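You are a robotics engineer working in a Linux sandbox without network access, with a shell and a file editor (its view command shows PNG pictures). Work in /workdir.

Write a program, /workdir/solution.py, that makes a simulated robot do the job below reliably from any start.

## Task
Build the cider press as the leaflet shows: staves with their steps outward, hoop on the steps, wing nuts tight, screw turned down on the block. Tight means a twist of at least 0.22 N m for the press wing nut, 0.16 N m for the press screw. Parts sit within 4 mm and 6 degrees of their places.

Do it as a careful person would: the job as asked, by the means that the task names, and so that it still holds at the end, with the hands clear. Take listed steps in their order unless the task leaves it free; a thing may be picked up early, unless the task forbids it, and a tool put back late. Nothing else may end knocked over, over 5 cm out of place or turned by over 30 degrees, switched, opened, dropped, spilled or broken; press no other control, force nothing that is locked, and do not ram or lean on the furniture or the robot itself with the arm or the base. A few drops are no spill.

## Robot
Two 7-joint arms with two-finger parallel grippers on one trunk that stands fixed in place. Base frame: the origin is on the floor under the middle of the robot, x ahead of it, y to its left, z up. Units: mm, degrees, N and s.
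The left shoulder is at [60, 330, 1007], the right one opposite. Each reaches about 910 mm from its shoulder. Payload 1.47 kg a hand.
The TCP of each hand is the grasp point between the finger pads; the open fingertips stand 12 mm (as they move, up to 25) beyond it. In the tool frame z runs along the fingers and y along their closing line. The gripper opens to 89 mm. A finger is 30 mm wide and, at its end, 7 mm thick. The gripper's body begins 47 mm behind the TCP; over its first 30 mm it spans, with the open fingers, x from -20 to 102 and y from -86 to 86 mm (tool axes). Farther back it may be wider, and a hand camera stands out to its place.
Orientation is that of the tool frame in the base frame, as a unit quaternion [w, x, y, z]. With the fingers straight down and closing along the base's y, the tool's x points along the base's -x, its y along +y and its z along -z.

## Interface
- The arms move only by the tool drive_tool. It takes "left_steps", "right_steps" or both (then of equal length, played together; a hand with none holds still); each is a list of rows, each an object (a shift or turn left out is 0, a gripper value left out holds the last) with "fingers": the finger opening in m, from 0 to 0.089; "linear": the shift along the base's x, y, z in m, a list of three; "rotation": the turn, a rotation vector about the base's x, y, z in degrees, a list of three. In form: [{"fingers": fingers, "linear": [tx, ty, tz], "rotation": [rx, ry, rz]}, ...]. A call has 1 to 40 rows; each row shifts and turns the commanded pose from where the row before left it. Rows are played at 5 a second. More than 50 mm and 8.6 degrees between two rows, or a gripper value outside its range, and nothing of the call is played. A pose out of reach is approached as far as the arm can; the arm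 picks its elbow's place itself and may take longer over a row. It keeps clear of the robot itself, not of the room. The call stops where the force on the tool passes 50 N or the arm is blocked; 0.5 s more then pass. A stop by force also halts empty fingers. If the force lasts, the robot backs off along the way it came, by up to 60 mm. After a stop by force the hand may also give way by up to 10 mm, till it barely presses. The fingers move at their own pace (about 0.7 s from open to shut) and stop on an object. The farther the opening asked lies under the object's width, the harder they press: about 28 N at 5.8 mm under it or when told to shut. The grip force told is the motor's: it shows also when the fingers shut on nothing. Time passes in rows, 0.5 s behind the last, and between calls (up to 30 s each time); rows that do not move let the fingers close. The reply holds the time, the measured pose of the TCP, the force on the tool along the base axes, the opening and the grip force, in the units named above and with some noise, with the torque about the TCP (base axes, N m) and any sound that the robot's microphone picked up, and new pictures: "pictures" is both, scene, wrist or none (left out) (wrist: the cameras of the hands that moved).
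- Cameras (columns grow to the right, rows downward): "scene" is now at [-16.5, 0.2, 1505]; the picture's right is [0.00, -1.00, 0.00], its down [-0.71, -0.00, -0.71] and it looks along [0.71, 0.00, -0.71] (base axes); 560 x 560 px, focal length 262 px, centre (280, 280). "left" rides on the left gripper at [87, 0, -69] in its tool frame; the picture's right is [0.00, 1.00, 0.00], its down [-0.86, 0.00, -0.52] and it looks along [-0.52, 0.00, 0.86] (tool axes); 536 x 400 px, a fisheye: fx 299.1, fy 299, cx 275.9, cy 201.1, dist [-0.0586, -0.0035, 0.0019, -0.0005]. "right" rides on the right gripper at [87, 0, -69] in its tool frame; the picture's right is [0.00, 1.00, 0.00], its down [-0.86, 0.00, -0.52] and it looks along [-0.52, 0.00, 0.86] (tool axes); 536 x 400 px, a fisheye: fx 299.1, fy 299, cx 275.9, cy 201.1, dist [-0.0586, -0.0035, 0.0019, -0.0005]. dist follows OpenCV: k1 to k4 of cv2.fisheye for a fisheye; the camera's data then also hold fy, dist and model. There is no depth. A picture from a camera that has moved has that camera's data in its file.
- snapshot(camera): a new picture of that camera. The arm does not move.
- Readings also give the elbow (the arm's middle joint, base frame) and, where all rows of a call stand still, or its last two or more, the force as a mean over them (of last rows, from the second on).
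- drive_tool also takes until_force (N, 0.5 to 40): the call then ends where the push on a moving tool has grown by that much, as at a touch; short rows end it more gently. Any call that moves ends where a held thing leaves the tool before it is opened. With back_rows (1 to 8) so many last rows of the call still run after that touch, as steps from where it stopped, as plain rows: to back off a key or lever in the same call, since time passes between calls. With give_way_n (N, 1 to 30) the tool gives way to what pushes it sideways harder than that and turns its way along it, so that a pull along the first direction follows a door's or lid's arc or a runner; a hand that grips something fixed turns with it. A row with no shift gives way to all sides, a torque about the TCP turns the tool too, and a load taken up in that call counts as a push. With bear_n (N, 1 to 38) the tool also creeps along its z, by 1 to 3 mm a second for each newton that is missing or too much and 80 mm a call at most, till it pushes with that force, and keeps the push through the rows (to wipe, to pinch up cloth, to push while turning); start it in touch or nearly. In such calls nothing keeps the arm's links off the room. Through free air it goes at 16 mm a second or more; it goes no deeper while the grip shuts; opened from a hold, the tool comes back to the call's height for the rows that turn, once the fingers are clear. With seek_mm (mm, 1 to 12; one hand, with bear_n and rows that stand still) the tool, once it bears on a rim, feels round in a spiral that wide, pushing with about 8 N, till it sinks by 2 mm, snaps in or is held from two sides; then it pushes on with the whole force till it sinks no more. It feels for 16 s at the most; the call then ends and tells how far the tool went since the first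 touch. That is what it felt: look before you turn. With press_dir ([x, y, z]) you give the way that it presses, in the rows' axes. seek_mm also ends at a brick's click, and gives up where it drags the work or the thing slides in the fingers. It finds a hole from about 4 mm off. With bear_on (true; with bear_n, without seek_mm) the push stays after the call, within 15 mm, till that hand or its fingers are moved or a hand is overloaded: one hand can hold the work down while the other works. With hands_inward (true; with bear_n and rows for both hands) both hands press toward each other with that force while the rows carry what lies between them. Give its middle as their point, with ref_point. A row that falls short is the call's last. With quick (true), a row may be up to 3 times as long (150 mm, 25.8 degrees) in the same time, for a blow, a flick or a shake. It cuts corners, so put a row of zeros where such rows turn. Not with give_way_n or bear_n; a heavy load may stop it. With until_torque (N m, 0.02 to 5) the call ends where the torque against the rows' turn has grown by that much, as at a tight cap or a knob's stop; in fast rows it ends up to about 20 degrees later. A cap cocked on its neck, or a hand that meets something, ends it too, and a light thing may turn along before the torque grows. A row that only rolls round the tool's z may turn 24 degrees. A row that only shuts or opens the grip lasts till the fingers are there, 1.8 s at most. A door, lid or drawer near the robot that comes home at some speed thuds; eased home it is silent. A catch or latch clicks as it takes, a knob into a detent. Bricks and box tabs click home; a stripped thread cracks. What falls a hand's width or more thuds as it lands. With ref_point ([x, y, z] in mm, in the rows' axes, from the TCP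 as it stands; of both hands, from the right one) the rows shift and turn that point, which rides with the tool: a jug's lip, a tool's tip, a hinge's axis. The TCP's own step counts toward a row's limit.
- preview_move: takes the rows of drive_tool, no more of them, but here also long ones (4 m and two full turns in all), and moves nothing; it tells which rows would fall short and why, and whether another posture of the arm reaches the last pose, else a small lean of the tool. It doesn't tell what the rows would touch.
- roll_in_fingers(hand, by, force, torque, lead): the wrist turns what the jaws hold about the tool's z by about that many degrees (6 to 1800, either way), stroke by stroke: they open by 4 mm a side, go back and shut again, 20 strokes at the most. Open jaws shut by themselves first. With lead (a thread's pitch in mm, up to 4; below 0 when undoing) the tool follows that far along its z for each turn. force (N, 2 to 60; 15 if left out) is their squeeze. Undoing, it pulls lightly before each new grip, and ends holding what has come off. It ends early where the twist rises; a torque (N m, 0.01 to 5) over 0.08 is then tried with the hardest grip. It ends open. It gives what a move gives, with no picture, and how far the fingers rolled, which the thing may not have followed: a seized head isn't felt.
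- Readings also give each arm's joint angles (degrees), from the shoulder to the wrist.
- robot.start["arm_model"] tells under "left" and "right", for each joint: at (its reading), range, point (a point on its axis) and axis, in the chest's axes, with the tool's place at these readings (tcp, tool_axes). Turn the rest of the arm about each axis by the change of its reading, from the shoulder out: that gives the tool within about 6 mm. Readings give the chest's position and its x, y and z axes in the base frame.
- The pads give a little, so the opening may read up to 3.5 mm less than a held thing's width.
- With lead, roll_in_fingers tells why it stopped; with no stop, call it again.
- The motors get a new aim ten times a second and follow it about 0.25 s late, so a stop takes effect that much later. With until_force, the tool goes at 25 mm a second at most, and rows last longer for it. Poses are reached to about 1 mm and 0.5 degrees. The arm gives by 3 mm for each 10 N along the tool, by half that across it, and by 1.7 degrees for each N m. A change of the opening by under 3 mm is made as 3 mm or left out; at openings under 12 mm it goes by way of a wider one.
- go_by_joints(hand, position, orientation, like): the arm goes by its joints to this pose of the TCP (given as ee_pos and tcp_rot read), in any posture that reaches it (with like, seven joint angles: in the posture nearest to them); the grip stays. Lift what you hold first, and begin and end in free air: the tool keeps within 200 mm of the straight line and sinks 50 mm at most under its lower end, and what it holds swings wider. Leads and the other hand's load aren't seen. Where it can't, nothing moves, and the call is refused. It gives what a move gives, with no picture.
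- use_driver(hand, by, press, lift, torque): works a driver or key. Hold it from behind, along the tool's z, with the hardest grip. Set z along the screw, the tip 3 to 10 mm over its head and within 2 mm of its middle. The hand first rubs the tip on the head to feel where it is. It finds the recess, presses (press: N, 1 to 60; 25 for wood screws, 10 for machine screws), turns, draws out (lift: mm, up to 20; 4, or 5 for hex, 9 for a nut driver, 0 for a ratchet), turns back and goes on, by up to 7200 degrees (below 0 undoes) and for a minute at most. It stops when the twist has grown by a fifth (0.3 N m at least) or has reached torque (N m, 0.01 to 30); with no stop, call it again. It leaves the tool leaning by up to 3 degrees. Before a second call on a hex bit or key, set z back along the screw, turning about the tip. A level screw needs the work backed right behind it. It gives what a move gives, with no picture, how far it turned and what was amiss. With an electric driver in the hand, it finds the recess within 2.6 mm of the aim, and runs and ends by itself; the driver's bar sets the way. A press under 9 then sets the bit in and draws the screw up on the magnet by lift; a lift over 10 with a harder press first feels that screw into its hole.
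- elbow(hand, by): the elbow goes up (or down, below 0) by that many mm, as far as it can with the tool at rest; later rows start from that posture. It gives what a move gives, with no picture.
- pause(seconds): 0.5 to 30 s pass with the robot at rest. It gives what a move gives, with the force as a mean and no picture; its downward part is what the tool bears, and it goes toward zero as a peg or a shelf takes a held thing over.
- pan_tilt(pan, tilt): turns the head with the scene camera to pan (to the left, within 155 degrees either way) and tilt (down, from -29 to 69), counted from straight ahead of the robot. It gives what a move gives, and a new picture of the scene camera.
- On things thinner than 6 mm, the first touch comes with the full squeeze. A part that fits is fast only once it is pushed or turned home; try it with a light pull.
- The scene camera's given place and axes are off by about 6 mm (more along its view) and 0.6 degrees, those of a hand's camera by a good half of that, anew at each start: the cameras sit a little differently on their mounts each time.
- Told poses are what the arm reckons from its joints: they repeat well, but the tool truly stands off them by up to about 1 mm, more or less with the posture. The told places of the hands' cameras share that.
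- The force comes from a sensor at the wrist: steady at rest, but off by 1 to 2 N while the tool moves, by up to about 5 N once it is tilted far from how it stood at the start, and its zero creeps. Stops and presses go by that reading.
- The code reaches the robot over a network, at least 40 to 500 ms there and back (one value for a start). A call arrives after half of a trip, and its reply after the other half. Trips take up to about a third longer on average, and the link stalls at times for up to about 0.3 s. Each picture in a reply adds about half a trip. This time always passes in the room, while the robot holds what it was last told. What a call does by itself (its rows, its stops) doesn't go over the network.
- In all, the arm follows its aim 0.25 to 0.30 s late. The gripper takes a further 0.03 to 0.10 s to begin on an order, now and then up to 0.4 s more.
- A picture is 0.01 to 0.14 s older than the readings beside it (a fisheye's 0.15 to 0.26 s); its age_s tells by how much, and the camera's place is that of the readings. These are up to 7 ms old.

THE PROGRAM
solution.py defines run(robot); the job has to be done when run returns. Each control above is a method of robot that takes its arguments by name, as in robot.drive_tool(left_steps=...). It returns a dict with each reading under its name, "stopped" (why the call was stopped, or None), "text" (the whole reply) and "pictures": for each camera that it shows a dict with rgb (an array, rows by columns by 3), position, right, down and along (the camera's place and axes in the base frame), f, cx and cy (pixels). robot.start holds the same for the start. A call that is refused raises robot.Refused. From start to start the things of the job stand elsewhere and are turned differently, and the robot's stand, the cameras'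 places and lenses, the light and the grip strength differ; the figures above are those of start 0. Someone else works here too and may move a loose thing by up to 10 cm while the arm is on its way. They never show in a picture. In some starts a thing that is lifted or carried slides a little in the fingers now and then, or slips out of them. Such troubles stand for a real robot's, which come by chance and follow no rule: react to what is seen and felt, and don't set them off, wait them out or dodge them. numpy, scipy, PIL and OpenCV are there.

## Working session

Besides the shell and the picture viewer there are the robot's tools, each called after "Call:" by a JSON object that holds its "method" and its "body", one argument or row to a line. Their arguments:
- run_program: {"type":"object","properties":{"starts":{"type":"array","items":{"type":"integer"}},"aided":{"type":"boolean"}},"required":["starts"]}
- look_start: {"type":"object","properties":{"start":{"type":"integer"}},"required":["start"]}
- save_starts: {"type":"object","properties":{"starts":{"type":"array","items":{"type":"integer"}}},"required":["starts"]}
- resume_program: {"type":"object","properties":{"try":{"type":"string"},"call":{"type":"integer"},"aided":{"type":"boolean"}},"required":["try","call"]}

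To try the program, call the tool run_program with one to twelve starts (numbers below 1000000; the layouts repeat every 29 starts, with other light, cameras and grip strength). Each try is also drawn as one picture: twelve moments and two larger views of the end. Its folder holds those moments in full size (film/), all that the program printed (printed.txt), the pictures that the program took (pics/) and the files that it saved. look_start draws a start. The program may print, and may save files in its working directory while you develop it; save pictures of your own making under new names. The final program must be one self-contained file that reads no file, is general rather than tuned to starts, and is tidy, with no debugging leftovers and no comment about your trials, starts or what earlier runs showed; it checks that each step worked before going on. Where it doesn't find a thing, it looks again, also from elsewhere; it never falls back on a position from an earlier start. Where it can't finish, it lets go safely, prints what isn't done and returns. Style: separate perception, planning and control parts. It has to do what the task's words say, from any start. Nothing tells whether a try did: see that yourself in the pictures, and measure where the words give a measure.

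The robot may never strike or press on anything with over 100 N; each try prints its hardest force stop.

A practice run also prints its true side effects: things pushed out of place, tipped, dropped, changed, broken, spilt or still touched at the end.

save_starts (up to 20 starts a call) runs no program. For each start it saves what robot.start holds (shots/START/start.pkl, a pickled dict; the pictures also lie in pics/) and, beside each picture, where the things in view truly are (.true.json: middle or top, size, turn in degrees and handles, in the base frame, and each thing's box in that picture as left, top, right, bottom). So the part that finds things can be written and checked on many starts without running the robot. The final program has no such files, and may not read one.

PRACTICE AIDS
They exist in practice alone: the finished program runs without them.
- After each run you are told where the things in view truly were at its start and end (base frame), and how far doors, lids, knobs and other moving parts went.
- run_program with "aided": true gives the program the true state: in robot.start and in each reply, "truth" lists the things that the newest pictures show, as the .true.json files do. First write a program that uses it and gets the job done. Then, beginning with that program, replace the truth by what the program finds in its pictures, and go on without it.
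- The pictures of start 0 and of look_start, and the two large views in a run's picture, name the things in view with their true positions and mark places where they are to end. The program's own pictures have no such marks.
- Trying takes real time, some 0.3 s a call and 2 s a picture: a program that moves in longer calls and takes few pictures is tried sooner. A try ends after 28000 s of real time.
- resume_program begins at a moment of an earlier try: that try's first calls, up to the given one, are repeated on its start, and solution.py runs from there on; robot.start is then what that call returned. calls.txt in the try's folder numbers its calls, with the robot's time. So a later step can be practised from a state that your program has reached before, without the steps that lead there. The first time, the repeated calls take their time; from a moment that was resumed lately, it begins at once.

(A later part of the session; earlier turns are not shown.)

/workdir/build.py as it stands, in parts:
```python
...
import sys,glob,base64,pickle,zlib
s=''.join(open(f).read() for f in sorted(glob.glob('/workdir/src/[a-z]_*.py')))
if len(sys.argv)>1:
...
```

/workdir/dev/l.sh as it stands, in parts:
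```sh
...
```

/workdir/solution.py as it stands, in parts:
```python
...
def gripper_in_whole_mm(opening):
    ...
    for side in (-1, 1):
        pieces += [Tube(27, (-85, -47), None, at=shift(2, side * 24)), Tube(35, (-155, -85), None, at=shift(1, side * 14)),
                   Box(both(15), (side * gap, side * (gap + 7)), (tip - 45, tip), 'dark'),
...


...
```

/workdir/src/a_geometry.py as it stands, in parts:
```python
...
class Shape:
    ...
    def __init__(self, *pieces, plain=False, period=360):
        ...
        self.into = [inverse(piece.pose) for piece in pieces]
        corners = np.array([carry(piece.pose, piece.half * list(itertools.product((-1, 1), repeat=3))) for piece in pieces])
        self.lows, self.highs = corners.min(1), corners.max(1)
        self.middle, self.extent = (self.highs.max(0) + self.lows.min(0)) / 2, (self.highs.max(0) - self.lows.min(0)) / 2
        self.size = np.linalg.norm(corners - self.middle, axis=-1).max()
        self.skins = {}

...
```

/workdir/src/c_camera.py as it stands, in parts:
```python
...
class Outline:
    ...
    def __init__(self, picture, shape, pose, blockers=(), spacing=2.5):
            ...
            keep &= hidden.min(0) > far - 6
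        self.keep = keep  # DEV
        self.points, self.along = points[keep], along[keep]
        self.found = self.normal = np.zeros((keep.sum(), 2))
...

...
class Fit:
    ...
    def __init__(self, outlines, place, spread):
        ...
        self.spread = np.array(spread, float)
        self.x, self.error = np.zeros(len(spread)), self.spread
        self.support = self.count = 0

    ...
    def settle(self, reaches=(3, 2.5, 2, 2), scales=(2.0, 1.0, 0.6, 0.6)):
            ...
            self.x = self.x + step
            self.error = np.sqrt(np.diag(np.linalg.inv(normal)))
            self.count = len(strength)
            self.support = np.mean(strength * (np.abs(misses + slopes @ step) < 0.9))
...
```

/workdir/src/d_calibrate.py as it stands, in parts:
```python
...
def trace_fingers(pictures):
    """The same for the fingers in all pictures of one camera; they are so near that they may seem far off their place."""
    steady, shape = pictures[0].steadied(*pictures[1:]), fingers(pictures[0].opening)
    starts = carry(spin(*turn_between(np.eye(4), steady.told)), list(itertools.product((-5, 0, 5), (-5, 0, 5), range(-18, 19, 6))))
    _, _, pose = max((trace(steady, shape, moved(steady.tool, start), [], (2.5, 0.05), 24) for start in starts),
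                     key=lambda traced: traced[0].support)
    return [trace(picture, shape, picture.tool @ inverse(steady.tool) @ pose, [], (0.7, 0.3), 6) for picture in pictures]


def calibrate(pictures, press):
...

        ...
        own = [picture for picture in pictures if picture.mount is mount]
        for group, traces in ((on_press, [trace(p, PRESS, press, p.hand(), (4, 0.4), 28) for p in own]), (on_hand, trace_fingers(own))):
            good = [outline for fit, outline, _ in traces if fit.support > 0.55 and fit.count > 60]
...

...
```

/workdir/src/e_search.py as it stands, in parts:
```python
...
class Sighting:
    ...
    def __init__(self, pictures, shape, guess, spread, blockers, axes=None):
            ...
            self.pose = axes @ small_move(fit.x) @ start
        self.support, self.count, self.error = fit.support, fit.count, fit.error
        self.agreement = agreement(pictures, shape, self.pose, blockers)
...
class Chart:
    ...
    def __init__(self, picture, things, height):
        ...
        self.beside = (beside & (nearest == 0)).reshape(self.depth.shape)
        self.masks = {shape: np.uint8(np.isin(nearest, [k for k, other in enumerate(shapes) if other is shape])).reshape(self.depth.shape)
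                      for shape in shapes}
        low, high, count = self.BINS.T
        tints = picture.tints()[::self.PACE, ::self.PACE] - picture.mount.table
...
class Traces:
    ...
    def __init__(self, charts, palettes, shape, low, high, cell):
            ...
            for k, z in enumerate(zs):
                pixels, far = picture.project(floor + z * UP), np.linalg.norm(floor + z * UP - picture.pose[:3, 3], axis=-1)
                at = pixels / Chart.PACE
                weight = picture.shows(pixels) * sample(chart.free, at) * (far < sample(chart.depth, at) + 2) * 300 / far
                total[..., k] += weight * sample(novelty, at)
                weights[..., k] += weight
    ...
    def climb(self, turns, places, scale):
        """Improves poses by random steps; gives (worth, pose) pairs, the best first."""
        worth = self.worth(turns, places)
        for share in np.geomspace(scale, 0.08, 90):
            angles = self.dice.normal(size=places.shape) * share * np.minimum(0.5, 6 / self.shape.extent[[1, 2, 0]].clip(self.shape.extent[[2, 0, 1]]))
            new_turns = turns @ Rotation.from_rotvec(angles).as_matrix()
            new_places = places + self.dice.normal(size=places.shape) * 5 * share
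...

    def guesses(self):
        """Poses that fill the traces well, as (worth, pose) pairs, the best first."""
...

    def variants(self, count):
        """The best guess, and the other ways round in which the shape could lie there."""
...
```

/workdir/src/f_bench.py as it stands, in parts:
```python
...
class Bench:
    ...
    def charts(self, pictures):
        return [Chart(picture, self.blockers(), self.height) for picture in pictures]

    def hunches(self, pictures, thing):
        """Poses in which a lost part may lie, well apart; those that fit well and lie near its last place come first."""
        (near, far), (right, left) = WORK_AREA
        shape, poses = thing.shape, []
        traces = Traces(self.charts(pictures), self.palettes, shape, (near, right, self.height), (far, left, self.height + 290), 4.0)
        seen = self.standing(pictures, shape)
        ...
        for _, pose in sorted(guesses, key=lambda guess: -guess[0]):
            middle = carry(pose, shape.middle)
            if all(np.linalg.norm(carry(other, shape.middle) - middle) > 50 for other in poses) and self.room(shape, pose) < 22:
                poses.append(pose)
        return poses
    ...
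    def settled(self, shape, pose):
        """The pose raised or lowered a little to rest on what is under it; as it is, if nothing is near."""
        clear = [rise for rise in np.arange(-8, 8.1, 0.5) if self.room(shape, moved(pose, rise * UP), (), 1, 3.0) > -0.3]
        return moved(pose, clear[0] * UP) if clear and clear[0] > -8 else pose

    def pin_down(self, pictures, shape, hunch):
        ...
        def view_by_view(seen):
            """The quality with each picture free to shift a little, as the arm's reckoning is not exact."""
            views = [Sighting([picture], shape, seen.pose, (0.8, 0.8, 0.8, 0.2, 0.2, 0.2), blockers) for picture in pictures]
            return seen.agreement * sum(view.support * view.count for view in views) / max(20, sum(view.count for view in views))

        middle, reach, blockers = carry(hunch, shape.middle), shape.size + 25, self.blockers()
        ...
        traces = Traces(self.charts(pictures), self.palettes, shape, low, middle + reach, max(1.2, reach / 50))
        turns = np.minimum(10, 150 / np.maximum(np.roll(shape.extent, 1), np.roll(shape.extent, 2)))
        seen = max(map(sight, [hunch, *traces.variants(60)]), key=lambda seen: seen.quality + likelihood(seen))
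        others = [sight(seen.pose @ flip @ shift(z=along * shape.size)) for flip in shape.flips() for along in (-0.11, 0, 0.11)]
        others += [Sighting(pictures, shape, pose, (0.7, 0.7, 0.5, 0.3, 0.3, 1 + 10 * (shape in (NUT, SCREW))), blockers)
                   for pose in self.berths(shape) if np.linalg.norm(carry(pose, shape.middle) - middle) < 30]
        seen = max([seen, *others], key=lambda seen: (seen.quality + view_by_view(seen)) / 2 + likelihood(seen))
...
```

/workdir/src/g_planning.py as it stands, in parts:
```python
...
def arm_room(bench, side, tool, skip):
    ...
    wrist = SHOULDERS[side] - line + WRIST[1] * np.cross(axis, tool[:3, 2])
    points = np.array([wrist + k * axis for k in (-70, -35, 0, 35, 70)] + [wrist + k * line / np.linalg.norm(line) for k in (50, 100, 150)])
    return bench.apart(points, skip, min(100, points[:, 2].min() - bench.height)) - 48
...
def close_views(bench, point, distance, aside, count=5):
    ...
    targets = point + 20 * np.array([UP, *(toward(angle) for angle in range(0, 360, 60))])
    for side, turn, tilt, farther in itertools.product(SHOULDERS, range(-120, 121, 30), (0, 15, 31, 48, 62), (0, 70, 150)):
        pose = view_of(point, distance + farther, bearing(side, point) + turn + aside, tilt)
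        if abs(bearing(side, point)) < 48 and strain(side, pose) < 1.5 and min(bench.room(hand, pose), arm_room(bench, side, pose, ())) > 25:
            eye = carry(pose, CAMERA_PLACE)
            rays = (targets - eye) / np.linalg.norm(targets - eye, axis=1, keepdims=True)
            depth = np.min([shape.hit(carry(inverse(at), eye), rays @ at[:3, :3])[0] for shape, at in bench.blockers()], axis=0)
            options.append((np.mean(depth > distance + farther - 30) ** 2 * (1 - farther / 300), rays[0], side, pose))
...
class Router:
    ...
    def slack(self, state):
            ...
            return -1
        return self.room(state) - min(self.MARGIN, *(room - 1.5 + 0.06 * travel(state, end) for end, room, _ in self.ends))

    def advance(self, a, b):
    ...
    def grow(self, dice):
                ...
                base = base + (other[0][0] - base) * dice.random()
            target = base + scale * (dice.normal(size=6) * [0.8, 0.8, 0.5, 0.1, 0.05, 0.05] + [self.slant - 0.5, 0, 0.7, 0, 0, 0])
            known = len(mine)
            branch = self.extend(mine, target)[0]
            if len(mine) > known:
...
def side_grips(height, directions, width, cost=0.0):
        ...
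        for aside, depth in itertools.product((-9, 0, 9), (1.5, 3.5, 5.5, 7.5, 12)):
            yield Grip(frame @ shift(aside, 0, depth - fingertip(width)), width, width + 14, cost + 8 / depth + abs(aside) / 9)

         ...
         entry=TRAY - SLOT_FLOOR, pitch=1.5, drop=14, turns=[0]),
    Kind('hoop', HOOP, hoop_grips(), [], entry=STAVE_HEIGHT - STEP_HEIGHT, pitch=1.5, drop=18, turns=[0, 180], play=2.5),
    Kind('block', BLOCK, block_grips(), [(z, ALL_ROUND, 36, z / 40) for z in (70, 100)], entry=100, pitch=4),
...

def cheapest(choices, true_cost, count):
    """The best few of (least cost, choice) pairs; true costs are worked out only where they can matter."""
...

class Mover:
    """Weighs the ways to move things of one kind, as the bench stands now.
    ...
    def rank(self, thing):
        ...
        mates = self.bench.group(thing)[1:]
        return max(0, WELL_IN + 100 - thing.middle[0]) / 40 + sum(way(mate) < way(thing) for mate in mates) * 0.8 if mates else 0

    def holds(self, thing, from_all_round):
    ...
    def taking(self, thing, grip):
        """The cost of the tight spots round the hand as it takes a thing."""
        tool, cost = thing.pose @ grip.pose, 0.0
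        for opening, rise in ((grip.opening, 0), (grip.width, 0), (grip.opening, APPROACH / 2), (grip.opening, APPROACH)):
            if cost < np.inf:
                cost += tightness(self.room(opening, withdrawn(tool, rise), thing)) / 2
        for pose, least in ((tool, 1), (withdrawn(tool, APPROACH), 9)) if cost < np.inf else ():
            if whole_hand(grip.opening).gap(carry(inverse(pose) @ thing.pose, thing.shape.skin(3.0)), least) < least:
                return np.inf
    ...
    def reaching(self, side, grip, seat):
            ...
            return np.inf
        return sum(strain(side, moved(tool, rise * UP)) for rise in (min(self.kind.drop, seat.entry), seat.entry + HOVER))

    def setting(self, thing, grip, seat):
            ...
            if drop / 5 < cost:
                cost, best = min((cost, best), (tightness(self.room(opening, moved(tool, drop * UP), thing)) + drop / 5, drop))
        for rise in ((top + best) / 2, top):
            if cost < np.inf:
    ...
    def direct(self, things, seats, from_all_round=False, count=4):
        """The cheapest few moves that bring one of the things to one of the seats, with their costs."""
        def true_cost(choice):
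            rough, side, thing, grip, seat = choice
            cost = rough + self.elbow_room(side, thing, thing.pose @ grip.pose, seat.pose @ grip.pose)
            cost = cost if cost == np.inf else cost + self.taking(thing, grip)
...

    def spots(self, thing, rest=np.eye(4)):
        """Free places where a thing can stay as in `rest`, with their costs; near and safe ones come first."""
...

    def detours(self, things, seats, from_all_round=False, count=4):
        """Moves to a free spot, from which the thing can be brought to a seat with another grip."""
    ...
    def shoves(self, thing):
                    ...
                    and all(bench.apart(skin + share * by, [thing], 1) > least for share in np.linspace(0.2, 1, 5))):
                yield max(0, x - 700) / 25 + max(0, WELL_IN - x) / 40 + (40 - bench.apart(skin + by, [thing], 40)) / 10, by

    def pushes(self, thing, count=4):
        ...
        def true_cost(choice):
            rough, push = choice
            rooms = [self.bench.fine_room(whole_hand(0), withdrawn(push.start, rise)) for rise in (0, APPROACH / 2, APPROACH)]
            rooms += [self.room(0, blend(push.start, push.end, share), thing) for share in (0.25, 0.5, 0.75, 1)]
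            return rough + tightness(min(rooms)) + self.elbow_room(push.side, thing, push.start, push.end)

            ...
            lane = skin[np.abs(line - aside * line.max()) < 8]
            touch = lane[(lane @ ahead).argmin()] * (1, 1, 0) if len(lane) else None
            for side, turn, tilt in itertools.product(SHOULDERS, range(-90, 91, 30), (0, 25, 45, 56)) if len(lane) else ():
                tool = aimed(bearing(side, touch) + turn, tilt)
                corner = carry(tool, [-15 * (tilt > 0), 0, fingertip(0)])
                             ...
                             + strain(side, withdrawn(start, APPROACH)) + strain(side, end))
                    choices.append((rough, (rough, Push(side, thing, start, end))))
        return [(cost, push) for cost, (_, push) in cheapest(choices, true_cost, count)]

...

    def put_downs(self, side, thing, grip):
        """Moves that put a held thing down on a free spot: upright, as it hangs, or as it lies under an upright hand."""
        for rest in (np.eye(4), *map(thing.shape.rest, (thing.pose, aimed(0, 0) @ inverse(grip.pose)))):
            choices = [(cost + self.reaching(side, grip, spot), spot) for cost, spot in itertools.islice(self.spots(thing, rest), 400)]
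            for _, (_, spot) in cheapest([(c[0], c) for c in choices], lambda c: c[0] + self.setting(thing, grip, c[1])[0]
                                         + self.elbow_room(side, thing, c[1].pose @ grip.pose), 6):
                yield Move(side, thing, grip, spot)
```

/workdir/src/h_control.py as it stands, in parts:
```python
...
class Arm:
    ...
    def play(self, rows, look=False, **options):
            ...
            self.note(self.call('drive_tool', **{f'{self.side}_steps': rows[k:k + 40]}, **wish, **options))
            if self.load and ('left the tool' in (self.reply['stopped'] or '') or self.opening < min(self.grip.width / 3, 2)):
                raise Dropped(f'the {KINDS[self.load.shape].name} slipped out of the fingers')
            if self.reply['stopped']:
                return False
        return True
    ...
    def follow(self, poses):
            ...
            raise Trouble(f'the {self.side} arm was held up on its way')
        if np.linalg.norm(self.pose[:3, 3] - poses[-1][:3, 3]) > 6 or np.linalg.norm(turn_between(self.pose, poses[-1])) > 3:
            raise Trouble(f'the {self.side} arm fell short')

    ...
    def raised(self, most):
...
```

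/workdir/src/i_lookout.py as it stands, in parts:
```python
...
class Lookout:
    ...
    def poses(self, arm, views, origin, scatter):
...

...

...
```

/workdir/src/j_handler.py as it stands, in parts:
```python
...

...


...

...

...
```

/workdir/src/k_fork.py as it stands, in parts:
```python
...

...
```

```bash
cd /workdir; cp -r src src_v9; cp solution.py /tmp/before.py; cat > /tmp/e2.py <<'E'
exec(open('dev/sub.py').read())
import re
def brk(f, before, after, indent=None):
    """break the line between `before` and `after`, aligning with the innermost open bracket"""
    p='/workdir/src/'+f+'.py'; s=open(p).read(); key=before+' '+after
    assert s.count(key)==1,(f,key,s.count(key))
    i=s.index(key)+len(before)
    if indent is None:
        depth=0; j=i-1
        while True:
            c=s[j]
            if c in ')]}': depth+=1
            if c in '([{':
                if depth==0: break
                depth-=1
            j-=1
        indent=j-s.rfind('\n',0,j)
    open(p,'w').write(s[:i]+'\n'+' '*indent+s[i+1:])
brk('a_geometry','repeat=3)))','for piece in pieces])')
sub('src/a_geometry.py','''        self.middle, self.extent = (self.highs.max(0) + self.lows.min(0)) / 2, (self.highs.max(0) - self.lows.min(0)) / 2
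''','''        self.middle = (self.highs.max(0) + self.lows.min(0)) / 2
        self.extent = self.highs.max(0) - self.middle
''')
brk('b_shapes','at=shift(2, side * 24)),','Tube(35')
sub('src/d_calibrate.py','''    starts = carry(spin(*turn_between(np.eye(4), steady.told)), list(itertools.product((-5, 0, 5), (-5, 0, 5), range(-18, 19, 6))))
''','''    starts = list(itertools.product((-5, 0, 5), (-5, 0, 5), range(-18, 19, 6))) @ steady.told[:3, :3].T
''')
sub('src/d_calibrate.py','''"""The same for the fingers in all pictures of one camera; they are so near that they may seem far off their place."""''',
 '''"""The same for the fingers in all pictures of one camera; being so near, they may seem far off their place."""''')
brk('d_calibrate','[], (0.7, 0.3), 6)','for picture in pictures]')
brk('d_calibrate','for p in own]),','(on_hand, trace_fingers')
sub('src/e_search.py','''        self.masks = {shape: np.uint8(np.isin(nearest, [k for k, other in enumerate(shapes) if other is shape])).reshape(self.depth.shape)
                      for shape in shapes}
''','''        self.masks = {shape: np.uint8([other is shape for other in shapes])[nearest].reshape(self.depth.shape)
                      for shape in shapes}
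''')
sub('src/e_search.py','''                pixels, far = picture.project(floor + z * UP), np.linalg.norm(floor + z * UP - picture.pose[:3, 3], axis=-1)
                at = pixels / Chart.PACE
                weight = picture.shows(pixels) * sample(chart.free, at) * (far < sample(chart.depth, at) + 2) * 300 / far
''','''                pixels = picture.project(floor + z * UP)
                at, far = pixels / Chart.PACE, np.linalg.norm(floor + z * UP - picture.pose[:3, 3], axis=-1)
                shown = picture.shows(pixels) & (far < sample(chart.depth, at) + 2)
                weight = shown * sample(chart.free, at) * 300 / far
''')
sub('src/e_search.py','''        worth = self.worth(turns, places)
        for share in np.geomspace(scale, 0.08, 90):
            angles = self.dice.normal(size=places.shape) * share * np.minimum(0.5, 6 / self.shape.extent[[1, 2, 0]].clip(self.shape.extent[[2, 0, 1]]))
''','''        worth = self.worth(turns, places)
        for share in np.geomspace(scale, 0.08, 90):
            angles = self.dice.normal(size=places.shape) * share * np.minimum(0.5, 6 / self.shape.levers)
''')
sub('src/a_geometry.py','''        self.size = np.linalg.norm(corners - self.middle, axis=-1).max()
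''','''        self.levers = np.maximum(np.roll(self.extent, 1), np.roll(self.extent, 2))      # its reach from each axis
        self.size = np.linalg.norm(corners - self.middle, axis=-1).max()
''')
sub('src/f_bench.py','''np.minimum(10, 150 / np.maximum(np.roll(shape.extent, 1), np.roll(shape.extent, 2)))''','''np.minimum(10, 150 / shape.levers)''')
between('src/e_search.py','''    def guesses(self):''','''    def variants''','''    def guesses(self, count=20000):
        """Poses that fill the traces well, as (worth, pose) pairs, the best first; one try in four is near upright."""
        chance = gaussian_filter(self.scores, 1.0)[1:-1, 1:-1, 1:-1].clip(1e-3).astype(float) ** 3
        cells = np.unravel_index(self.dice.choice(chance.size, count, p=chance.ravel() / chance.sum()), chance.shape)
        scales = np.where(np.arange(count)[:, None] % 4, 1, [0.1, 0.1, 1, 1])
        turns = Rotation.from_quat(self.dice.normal(size=(count, 4)) * scales).as_matrix()
        anchors = self.inside[self.dice.integers(len(self.inside), size=count)]
        places = self.low + np.column_stack(cells) * self.cell - np.einsum('nij,nj->ni', turns, anchors)
        worth = np.concatenate([self.worth(turns[k:k + 4000], places[k:k + 4000]) for k in range(0, count, 4000)])
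        best = np.argsort(-worth)[:400]
        return self.climb(turns[best], places[best], 1.5)

''')
sub('src/e_search.py','self.support, self.count, self.error = fit.support, fit.count, fit.error','self.support, self.count = fit.support, fit.count')
sub('src/c_camera.py','self.x, self.error = np.zeros(len(spread)), self.spread','self.x = np.zeros(len(spread))')
sub('src/c_camera.py','''            self.error = np.sqrt(np.diag(np.linalg.inv(normal)))
''','')
sub('src/c_camera.py','''        self.keep = keep  # DEV
''','')
sub('src/f_bench.py','''"""Poses in which a lost part may lie, well apart; those that fit well and lie near its last place come first."""''',
 '''"""Poses in which a lost part may lie, well apart; good fits near its last place come first."""''')
brk('f_bench','self.palettes, shape,','(near, right, self.height)')
sub('src/f_bench.py','''            middle = carry(pose, shape.middle)
            if all(np.linalg.norm(carry(other, shape.middle) - middle) > 50 for other in poses) and self.room(shape, pose) < 22:
''','''            gaps = [np.linalg.norm(carry(other, shape.middle) - carry(pose, shape.middle)) for other in poses]
            if min(gaps, default=np.inf) > 50 and self.room(shape, pose) < 22:
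''')
sub('src/f_bench.py','''        clear = [rise for rise in np.arange(-8, 8.1, 0.5) if self.room(shape, moved(pose, rise * UP), (), 1, 3.0) > -0.3]
''','''        clear = [rise for rise in np.arange(-8, 8.1, 0.5)
                 if self.room(shape, moved(pose, rise * UP), (), 1, 3.0) > -0.3]
''')
brk('f_bench','(0.8, 0.8, 0.8, 0.2, 0.2, 0.2), blockers)','for picture in pictures]')
sub('src/f_bench.py','''            return seen.agreement * sum(view.support * view.count for view in views) / max(20, sum(view.count for view in views))
''','''            count = sum(view.count for view in views)
            return seen.agreement * sum(view.support * view.count for view in views) / max(20, count)
''')
brk('f_bench','shift(z=along * shape.size))','for flip in shape.flips()')
sub('src/f_bench.py','''        others += [Sighting(pictures, shape, pose, (0.7, 0.7, 0.5, 0.3, 0.3, 1 + 10 * (shape in (NUT, SCREW))), blockers)
''','''        others += [Sighting(pictures, shape, pose, (0.7, 0.7, 0.5, 0.3, 0.3, 11 if shape in SHINY else 1), blockers)
''')
brk('g_planning','for k in (-70, -35, 0, 35, 70)]','+ [wrist + k * line')
sub('src/g_planning.py','''    for side, turn, tilt, farther in itertools.product(SHOULDERS, range(-120, 121, 30), (0, 15, 31, 48, 62), (0, 70, 150)):
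        pose = view_of(point, distance + farther, bearing(side, point) + turn + aside, tilt)
        if abs(bearing(side, point)) < 48 and strain(side, pose) < 1.5 and min(bench.room(hand, pose), arm_room(bench, side, pose, ())) > 25:
''','''    sides = [side for side in SHOULDERS if abs(bearing(side, point)) < 48]
    for side, turn, tilt, farther in itertools.product(sides, range(-120, 121, 30), (0, 15, 31, 48, 62), (0, 70, 150)):
        pose = view_of(point, distance + farther, bearing(side, point) + turn + aside, tilt)
        if strain(side, pose) < 1.5 and min(bench.room(hand, pose), arm_room(bench, side, pose, ())) > 25:
''')
brk('g_planning','rays @ at[:3, :3])[0]','for shape, at in bench.blockers()], axis=0)')
sub('src/g_planning.py','''        return self.room(state) - min(self.MARGIN, *(room - 1.5 + 0.06 * travel(state, end) for end, room, _ in self.ends))
''','''        margins = [room - 1.5 + 0.06 * travel(state, end) for end, room, _ in self.ends]
        return self.room(state) - min(self.MARGIN, *margins)
''')
sub('src/g_planning.py','''            target = base + scale * (dice.normal(size=6) * [0.8, 0.8, 0.5, 0.1, 0.05, 0.05] + [self.slant - 0.5, 0, 0.7, 0, 0, 0])
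''','''            step = dice.normal(size=6) * [0.8, 0.8, 0.5, 0.1, 0.05, 0.05] + [self.slant - 0.5, 0, 0.7, 0, 0, 0]
''')
sub('src/g_planning.py','''branch = self.extend(mine, target)[0]''','''branch = self.extend(mine, base + scale * step)[0]''')
brk('g_planning','width, width + 14,','cost + 8 / depth')
brk('g_planning',"hoop_grips(), [],",'entry=STAVE_HEIGHT')
sub('src/g_planning.py','''        return max(0, WELL_IN + 100 - thing.middle[0]) / 40 + sum(way(mate) < way(thing) for mate in mates) * 0.8 if mates else 0
''','''        to_pass = sum(way(mate) < way(thing) for mate in mates)
        return max(0, WELL_IN + 100 - thing.middle[0]) / 40 + 0.8 * to_pass if mates else 0
''')
sub('src/g_planning.py','''        tool, cost = thing.pose @ grip.pose, 0.0
        for opening, rise in ((grip.opening, 0), (grip.width, 0), (grip.opening, APPROACH / 2), (grip.opening, APPROACH)):
''','''        tool, wide, cost = thing.pose @ grip.pose, grip.opening, 0.0
        for opening, rise in ((wide, 0), (grip.width, 0), (wide, APPROACH / 2), (wide, APPROACH)):
''')
sub('src/g_planning.py','''whole_hand(grip.opening).gap(''','''whole_hand(wide).gap(''')
sub('src/g_planning.py','''        return sum(strain(side, moved(tool, rise * UP)) for rise in (min(self.kind.drop, seat.entry), seat.entry + HOVER))
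''','''        rises = min(self.kind.drop, seat.entry), seat.entry + HOVER
        return sum(strain(side, moved(tool, rise * UP)) for rise in rises)
''')
sub('src/g_planning.py','''                cost, best = min((cost, best), (tightness(self.room(opening, moved(tool, drop * UP), thing)) + drop / 5, drop))
''','''                room = self.room(opening, moved(tool, drop * UP), thing)
                cost, best = min((cost, best), (tightness(room) + drop / 5, drop))
''')
sub('src/g_planning.py','''                yield max(0, x - 700) / 25 + max(0, WELL_IN - x) / 40 + (40 - bench.apart(skin + by, [thing], 40)) / 10, by
''','''                crowding = (40 - bench.apart(skin + by, [thing], 40)) / 10
                yield max(0, x - 700) / 25 + max(0, WELL_IN - x) / 40 + crowding, by
''')
brk('g_planning','withdrawn(push.start, rise))','for rise in (0, APPROACH / 2, APPROACH)]')
sub('src/g_planning.py','''            touch = lane[(lane @ ahead).argmin()] * (1, 1, 0) if len(lane) else None
            for side, turn, tilt in itertools.product(SHOULDERS, range(-90, 91, 30), (0, 25, 45, 56)) if len(lane) else ():
''','''            if not len(lane):
                continue
            touch = lane[(lane @ ahead).argmin()] * (1, 1, 0)
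            for side, turn, tilt in itertools.product(SHOULDERS, range(-90, 91, 30), (0, 25, 45, 56)):
''')
between('src/g_planning.py','''    def put_downs(''',None,'''    def put_downs(self, side, thing, grip):
        """Moves that put a held thing on a free spot: upright, as it hangs, or as it lies under an upright hand."""
        def true_cost(spot):
            return self.setting(thing, grip, spot)[0] + self.elbow_room(side, thing, spot.pose @ grip.pose)

        for rest in (np.eye(4), *map(thing.shape.rest, (thing.pose, aimed(0, 0) @ inverse(grip.pose)))):
            spots = itertools.islice(self.spots(thing, rest), 400)
            for _, spot in cheapest([(cost + self.reaching(side, grip, spot), spot) for cost, spot in spots], true_cost, 6):
                yield Move(side, thing, grip, spot)
''')
# cheapest: the true cost is the rough one plus a further cost
between('src/g_planning.py','def cheapest(','class Mover','''def cheapest(choices, further_cost, count):
    """The best few of (rough cost, choice) pairs, with a further cost that is worked out only where it can matter."""
    good = []
    for rough, choice in sorted(choices, key=lambda pair: pair[0]):
        if rough == np.inf or (len(good) == count and rough + 1.2 >= good[-1][0]):
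            break
        cost = rough + further_cost(choice)
        if cost < np.inf:
            good = sorted(good + [(cost, choice)], key=lambda pair: pair[0])[:count]
    return good


''')
between('src/g_planning.py','''        def true_cost(choice):
            rough, side, thing, grip, seat = choice''','''    def spots(''','''        def further_cost(choice):
            side, thing, grip, seat = choice
            cost = self.elbow_room(side, thing, thing.pose @ grip.pose, seat.pose @ grip.pose)
            cost = cost if cost == np.inf else cost + self.taking(thing, grip)
            return cost if cost == np.inf else cost + self.setting(thing, grip, seat)[0]

        choices = [(cost + self.reaching(side, grip, seat), (side, thing, grip, seat))
                   for thing in things for cost, side, grip in self.holds(thing, from_all_round) for seat in seats]
        return [(cost, Move(side, thing, grip, seat, self.setting(thing, grip, seat)[1]))
                for cost, (side, thing, grip, seat) in cheapest(choices, further_cost, count)]

''')
between('src/g_planning.py','''        def true_cost(choice):
            rough, side, grip, seat = choice''','''    def detours(''','''        def further_cost(choice):
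            side, grip, seat = choice
            cost = self.elbow_room(side, thing, spot.pose @ grip.pose, seat.pose @ grip.pose)
            cost = cost if cost == np.inf else cost + self.setting(thing, grip, seat)[0]
            return cost if cost == np.inf else cost + self.taking(there, grip)

        there = Thing(thing.shape, spot.pose)
        choices = [(cost + self.reaching(side, grip, seat), (side, grip, seat))
                   for cost, side, grip in self.holds(there, False) for seat in seats]
        return min([cost for cost, _ in cheapest(choices, further_cost, 1)], default=np.inf)

''')
sub('src/g_planning.py','''        def true_cost(choice):
            rough, push = choice
''','''        def further_cost(push):
''')
sub('src/g_planning.py','return rough + tightness(min(rooms))','return tightness(min(rooms))')
sub('src/g_planning.py','choices.append((rough, (rough, Push(side, thing, start, end))))','choices.append((rough, Push(side, thing, start, end)))')
sub('src/g_planning.py','return [(cost, push) for cost, (_, push) in cheapest(choices, true_cost, count)]','return cheapest(choices, further_cost, count)')
sub('src/g_planning.py','''        def true_cost(spot):''','''        def further_cost(spot):''')
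sub('src/g_planning.py','''            spots = itertools.islice(self.spots(thing, rest), 400)
            for _, spot in cheapest([(cost + self.reaching(side, grip, spot), spot) for cost, spot in spots], true_cost, 6):
                yield Move(side, thing, grip, spot)
''','''            spots = itertools.islice(self.spots(thing, rest), 400)
            choices = [(cost + self.reaching(side, grip, spot), spot) for cost, spot in spots]
            yield from (Move(side, thing, grip, spot) for _, spot in cheapest(choices, further_cost, 6))
''')
sub('src/h_control.py','''            if self.load and ('left the tool' in (self.reply['stopped'] or '') or self.opening < min(self.grip.width / 3, 2)):
                raise Dropped(f'the {KINDS[self.load.shape].name} slipped out of the fingers')
            if self.reply['stopped']:
''','''            stopped = self.reply['stopped'] or ''
            if self.load and ('left the tool' in stopped or self.opening < min(self.grip.width / 3, 2)):
                raise Dropped(f'the {KINDS[self.load.shape].name} slipped out of the fingers')
            if stopped:
''')
sub('src/h_control.py','''        if np.linalg.norm(self.pose[:3, 3] - poses[-1][:3, 3]) > 6 or np.linalg.norm(turn_between(self.pose, poses[-1])) > 3:
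''','''        goal = poses[-1]
        if np.linalg.norm(self.pose[:3, 3] - goal[:3, 3]) > 6 or np.linalg.norm(turn_between(self.pose, goal)) > 3:
''')
brk('h_control','else moved(self.pose, rise * UP)','for rise in np.linspace(most')
sub('src/i_lookout.py','''            yield view_of(origin + np.multiply(point, (1, arm.sign, 1)) + (x, y, 0), distance, arm.sign * direction + turn / 2, tilt)
''','''            target = origin + np.multiply(point, (1, arm.sign, 1)) + (x, y, 0)
            yield view_of(target, distance, arm.sign * direction + turn / 2, tilt)
''')
sub('src/i_lookout.py','''        bench = self.rig.bench
        return self.visit([(side, pose) for side, arm in self.rig.arms.items()
                           for views, origin in ((TABLE_VIEWS, bench.height * UP), (PRESS_VIEWS, bench.press.pose[:3, 3]))
''','''        bench = self.rig.bench
        rounds = (TABLE_VIEWS, bench.height * UP), (PRESS_VIEWS, bench.press.pose[:3, 3])
        return self.visit([(side, pose) for side, arm in self.rig.arms.items() for views, origin in rounds
''')
sub('src/j_handler.py','''            return Sighting([picture.steadied(first)], arm.load.shape, guess, np.maximum(spread, (0, 0, 0, play, 0, play)),
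                            self.bench.blockers(arm.load), picture.tool @ shift(z=fingertip(arm.opening) - 8))
''','''            spread = np.maximum(spread, (0, 0, 0, play, 0, play))
            return Sighting([picture.steadied(first)], arm.load.shape, guess, spread,
                            self.bench.blockers(arm.load), picture.tool @ shift(z=fingertip(arm.opening) - 8))
''')
sub('src/j_handler.py','''            stops += [moved(move.seat.pose @ move.grip.pose, rise * UP) for rise in (move.seat.entry + HOVER, move.drop)]
''','''            seated = move.seat.pose @ move.grip.pose
            stops += [moved(seated, rise * UP) for rise in (move.seat.entry + HOVER, move.drop)]
''')
sub('src/j_handler.py','''                     if self.bench.room(thing.shape, moved(thing.pose, (rise - SLIDE) * UP), [thing], 9, 4.0) > 8), least)
''','''                     if self.bench.room(thing.shape, moved(thing.pose, (rise - SLIDE) * UP), [thing], 9, 4.0) > 8),
                    least)
''')
sub('src/j_handler.py','''            place = (self.see(picture, [seat.holder], seat.holder.pose, [(1, 1, 0.3, 0.02, 0.02, 0.02)]) or seat.holder).pose
            place = place @ inverse(seat.holder.pose) @ seat.pose
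''','''            seen = self.see(picture, [seat.holder], seat.holder.pose, [(1, 1, 0.3, 0.02, 0.02, 0.02)])
            place = (seen or seat.holder).pose @ inverse(seat.holder.pose) @ seat.pose
''')
between('src/j_handler.py','''        arm.set_fingers(next((opening for opening in openings''','''    def set_down''','''        rooms = [self.bench.fine_room(whole_hand(round(opening)), arm.pose, [thing]) for opening in openings]
        arm.set_fingers(next((opening for opening, room in zip(openings, rooms) if room > 2), openings[-1]))
        arm.feel(max((arm.raised(APPROACH), arm.pose @ shift(z=-APPROACH)), key=clearance), 20, 5)

''')
sub('src/j_handler.py','''        thing, arm.load = arm.load, None
        openings''','''        def clearance(goal):
            poses = [blend(arm.pose, goal, share) for share in (0.25, 0.5, 0.75, 1)]
            return min(-2, *(self.bench.fine_room(arm.body(), pose) for pose in poses))

        thing, arm.load = arm.load, None
        openings''')
sub('src/j_handler.py','''        spreads = ((1, 1, 1, 0.7, 0.7, 1), (2, 2, 6, 3, 3, 3)) if seat.entry else ((1.5, 1.5, 0.4, 0.1, 0.1, 2), STANDING)
        picture = arm.look()
''','''        picture, spreads = arm.look(), IN_SEAT if seat.entry else ON_TABLE
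''')
sub('src/j_handler.py','''

class Missed''','''# Narrow and wide spreads of a part's pose where it was set down.
IN_SEAT, ON_TABLE = ((1, 1, 1, 0.7, 0.7, 1), (2, 2, 6, 3, 3, 3)), ((1.5, 1.5, 0.4, 0.1, 0.1, 2), STANDING)


class Missed''')
sub('src/j_handler.py','''        arm.feel(moved(arm.pose, (self.bench.height - carry(arm.load.pose, arm.load.shape.skin())[:, 2].min() - 3) * UP))
''','''        height = carry(arm.load.pose, arm.load.shape.skin())[:, 2].min() - self.bench.height
        arm.feel(moved(arm.pose, -(height + 3) * UP))
''')
sub('src/k_fork.py','''        point = self.axis + (max(self.level, self.end) + thread.level + rise) * UP + thread.ahead * toward(self.direction)
''','''        height = max(self.level, self.end) + thread.level + rise
        point = self.axis + height * UP + thread.ahead * toward(self.direction)
''')
sub('src/k_fork.py','''            if self.arm.play([{'rotation': (self.arm.pose[:3, 2] * (stop - self.roll) / count).tolist()}] * count, **options):
''','''            turn = self.arm.pose[:3, 2] * (stop - self.roll) / count
            if self.arm.play([{'rotation': turn.tolist()}] * count, **options):
''')
sub('src/k_fork.py','''        seen = max((Sighting([picture], thing.shape, guess, (0.5, 0.5, 1.5, 0.1, 0.1, 6), self.rig.bench.blockers(thing))
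                    for guess in guesses), key=lambda seen: seen.quality)
''','''        blockers = self.rig.bench.blockers(thing)
        seen = max((Sighting([picture], thing.shape, guess, (0.5, 0.5, 1.5, 0.1, 0.1, 6), blockers)
                    for guess in guesses), key=lambda seen: seen.quality)
''')
E
python3 /tmp/e2.py && ./build.py && awk 'length>120 {print FILENAME":"FNR": "$0}' src/*.py; cat dev/t32.py | head -40
```

```text
# whole-job plans offline from survey states: which moves would be chosen, with costs
exec(open('/workdir/dev/rc.py').read())
for run in sys.argv[1:]:
    f=sorted(glob.glob(f'/workdir/runs/{run}/state*.pkl'))[0]; b=unpack(ld(f)['bench']); out=[]; t0=time.time()
    for k,(sh,pl) in enumerate(LEAFLET_STEPS):
        st=Step(sh,b.press.pose@pl)
        for n in range(3):
            m=next(Mover(b,KINDS[sh]).plans(b.loose(sh),st.seats),None)
            if m is None or isinstance(m,Push): out.append('%d:NONE'%k); break
            a,z=m.thing.pose@m.grip.pose,m.seat.pose@m.grip.pose
            r=min(arm_room(b,m.side,p,[m.thing]) for p in (a,z))
            out.append('%d:%s%.0f%s%s%s'%(k,m.side[0],np.degrees(np.arcsin(a[2,0])),'@%.0f,%.0f'%(m.thing.middle[0]/10,m.thing.middle[1]/10) if sh is STAVE else '','' if m.seat in st.seats else '*','(%.0f)'%r if r<40 else ''))
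            m.thing.pose,m.thing.holder=m.seat.pose,m.seat.holder
            if m.seat in st.seats: m.thing.fitted=True; break
    print(run,*out,'%.0fs'%(time.time()-t0),flush=True)
```

```bash
cd /workdir; head -20 dev/rc.py | cut -c1-200; (timeout 500 python3 dev/t32.py 029_start8 > /tmp/o1.txt 2>&1 &) ; cat > dev/t33.py <<'E'
exec(open('/workdir/dev/rc.py').read())
b=unpack(ld(sorted(glob.glob('/workdir/runs/030_start19/state*.pkl'))[-1])['bench'])
th=b.loose(SCREW)[0]; print(th.middle, lean(th.pose))
st=Step(SCREW,b.press.pose@LEAFLET_STEPS[-1][1]); M=Mover(b,KINDS[SCREW])
m=next(M.plans([th],st.seats)); print(m.side,m.seat.pose[:3,3])
old=th.pose; th.pose=moved(m.seat.pose,60*UP); t=time.time()
for mv in itertools.islice(Mover(b,KINDS[SCREW]).put_downs(m.side,th,m.grip),3): print(mv.seat.pose[:3,3].round(),lean(mv.seat.pose).round(),time.time()-t)
th.pose=old; t=time.time(); print([(round(c,1),p.side) for c,p in Mover(b,KINDS[SCREW]).pushes(th)],time.time()-t)
print(len(close_views(b,th.middle,220,3)))
E
timeout 500 python3 dev/t33.py; timeout 300 python3 dev/t18.py runs/030_start19/r0680_pin_down_SCREW_9.pkl 2>&1 | tail -3; cat /tmp/o1.txt
```

```text
# offline recovery cases
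exec(open('/workdir/dev/pv.py').read())
import zlib
N={v:k for k,v in list(globals().items()) if isinstance(v,Shape)}
def unpack(d):
    G = globals(); b = Bench(d['things'][0][1], [])
    for n, p, f, h in d['things'][1:]: t = Thing(G[n], p); t.fitted = f; b.things.append(t)
    for t, (n, p, f, h) in zip(b.things, d['things']): t.holder = h and b.things[h]
    for g in d['lost']:
        ts = [Thing(G[n], p) for n, p in g]; b.lost.append(ts)
        for t in ts[1:]: t.holder = ts[0]
    b.palettes = {k and G[k]: np.float64(v) / 100 for k, v in d['palettes'].items()}
    return b
def ld(f): return pickle.loads(zlib.decompress(open(f,'rb').read()))
def case(f):
    d=ld(f); pics=[]
    for p in d['pics']:
        m=Mount(); vars(m).update(p['mount']); q=Picture(p['data'],m,p['opening']); q.raw=np.asarray(p['data']['rgb']); pics.append(q)
    tr={}
    for ts in d['truth'] or []:
[ 763.03 -348.35  747.48] 86.76216811830983
right [744.68  10.03 924.99]
[ 724. -401.  749.] 0.0 0.11240315437316895
[ 724. -401.  749.] 0.0 0.11267662048339844
[ 724. -401.  749.] 0.0 0.1127469539642334
[(np.float64(5.7), 'right'), (np.float64(6.4), 'right'), (np.float64(6.7), 'right'), (np.float64(6.8), 'right')] 7.721293210983276
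5
art19/r0680_pin_down_SCREW_9.pkl [ 764. -348.  747.] (array([ 763., -348.,  747.]), 'lean87 s0.43 a0.72 n899', (array([129. , -83.4, -58.5]), 0)) 16s
```

```bash
cd /workdir; sed -i 's/m.grip),3)/m.grip),30)/' dev/t33.py; timeout 500 python3 dev/t33.py | awk 'NR>2' | uniq -w 22 | head; W=200 dev/l.sh 030_start19 806 830 | grep -v ' see ' | head -8; sleep 60; cat /tmp/o1.txt
```

```text
[ 724. -401.  749.] 0.0 0.11573362350463867
[570. -52. 746.] 87.0 1.9372339248657227
[596. -45. 746.] 87.0 1.937509536743164
[570.  52. 746.] 87.0 1.9375970363616943
[570. -12. 746.] 87.0 1.9376676082611084
[596.  -5. 746.] 87.0 1.9377343654632568
[596.  45. 746.] 87.0 1.9378011226654053
[(np.float64(5.7), 'right'), (np.float64(6.4), 'right'), (np.float64(6.7), 'right'), (np.float64(6.8), 'right')] 7.871341228485107
5
806 1565 !! set_down Trouble('the screw does not go in')
806 1565 !! TROUBLE Trouble('the screw does not go in')
806 1565 == review real 1739
806 1565 put_away
807 1566 > r [726.5 -0.9 1049.8] F [-0.7, -1.2, -2.6] M [0.12, -0.1, 0.08] w 11.5
810 1569 check_load -> held [0.4 1.4 2.7]
811 1569 > preview_move ['right hand would fall short: row 2, 3, 4 (row 2: joint 2, 5 at its end (1 is at the shoulder); short by 66.0 mm and 4.0 degrees; another posture of the arm reaches the last p
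811 1569 can_make -> False screw right [742.4 10. 1057.6] lean1 to [723.6 -401.2 749.5] e33 h32>4 tilt90>89 w12 drop0 st493/408 real 1745
029_start8 0:l40@54,23 1:r35@54,-21 2:l15@63,23 3:r35@64,-19 4:r35@64,-24 5:r35@59,-20 6:l40@53,28 7:r17@60,-25 8:l35@63,28 9:l35@58,23 10:l35@58,28 11:r20@55,-26 12:l45 13:r30 14:r56 15:l20 16:r20 17:l20 18:r20 19:r33 67s
```

```bash
cd /workdir; ./build.py dbg "lean=1,wall=5000" && df -h /workdir | tail -1
```

```text
/dev/vda        252G  6.9G   75G   9% /
```

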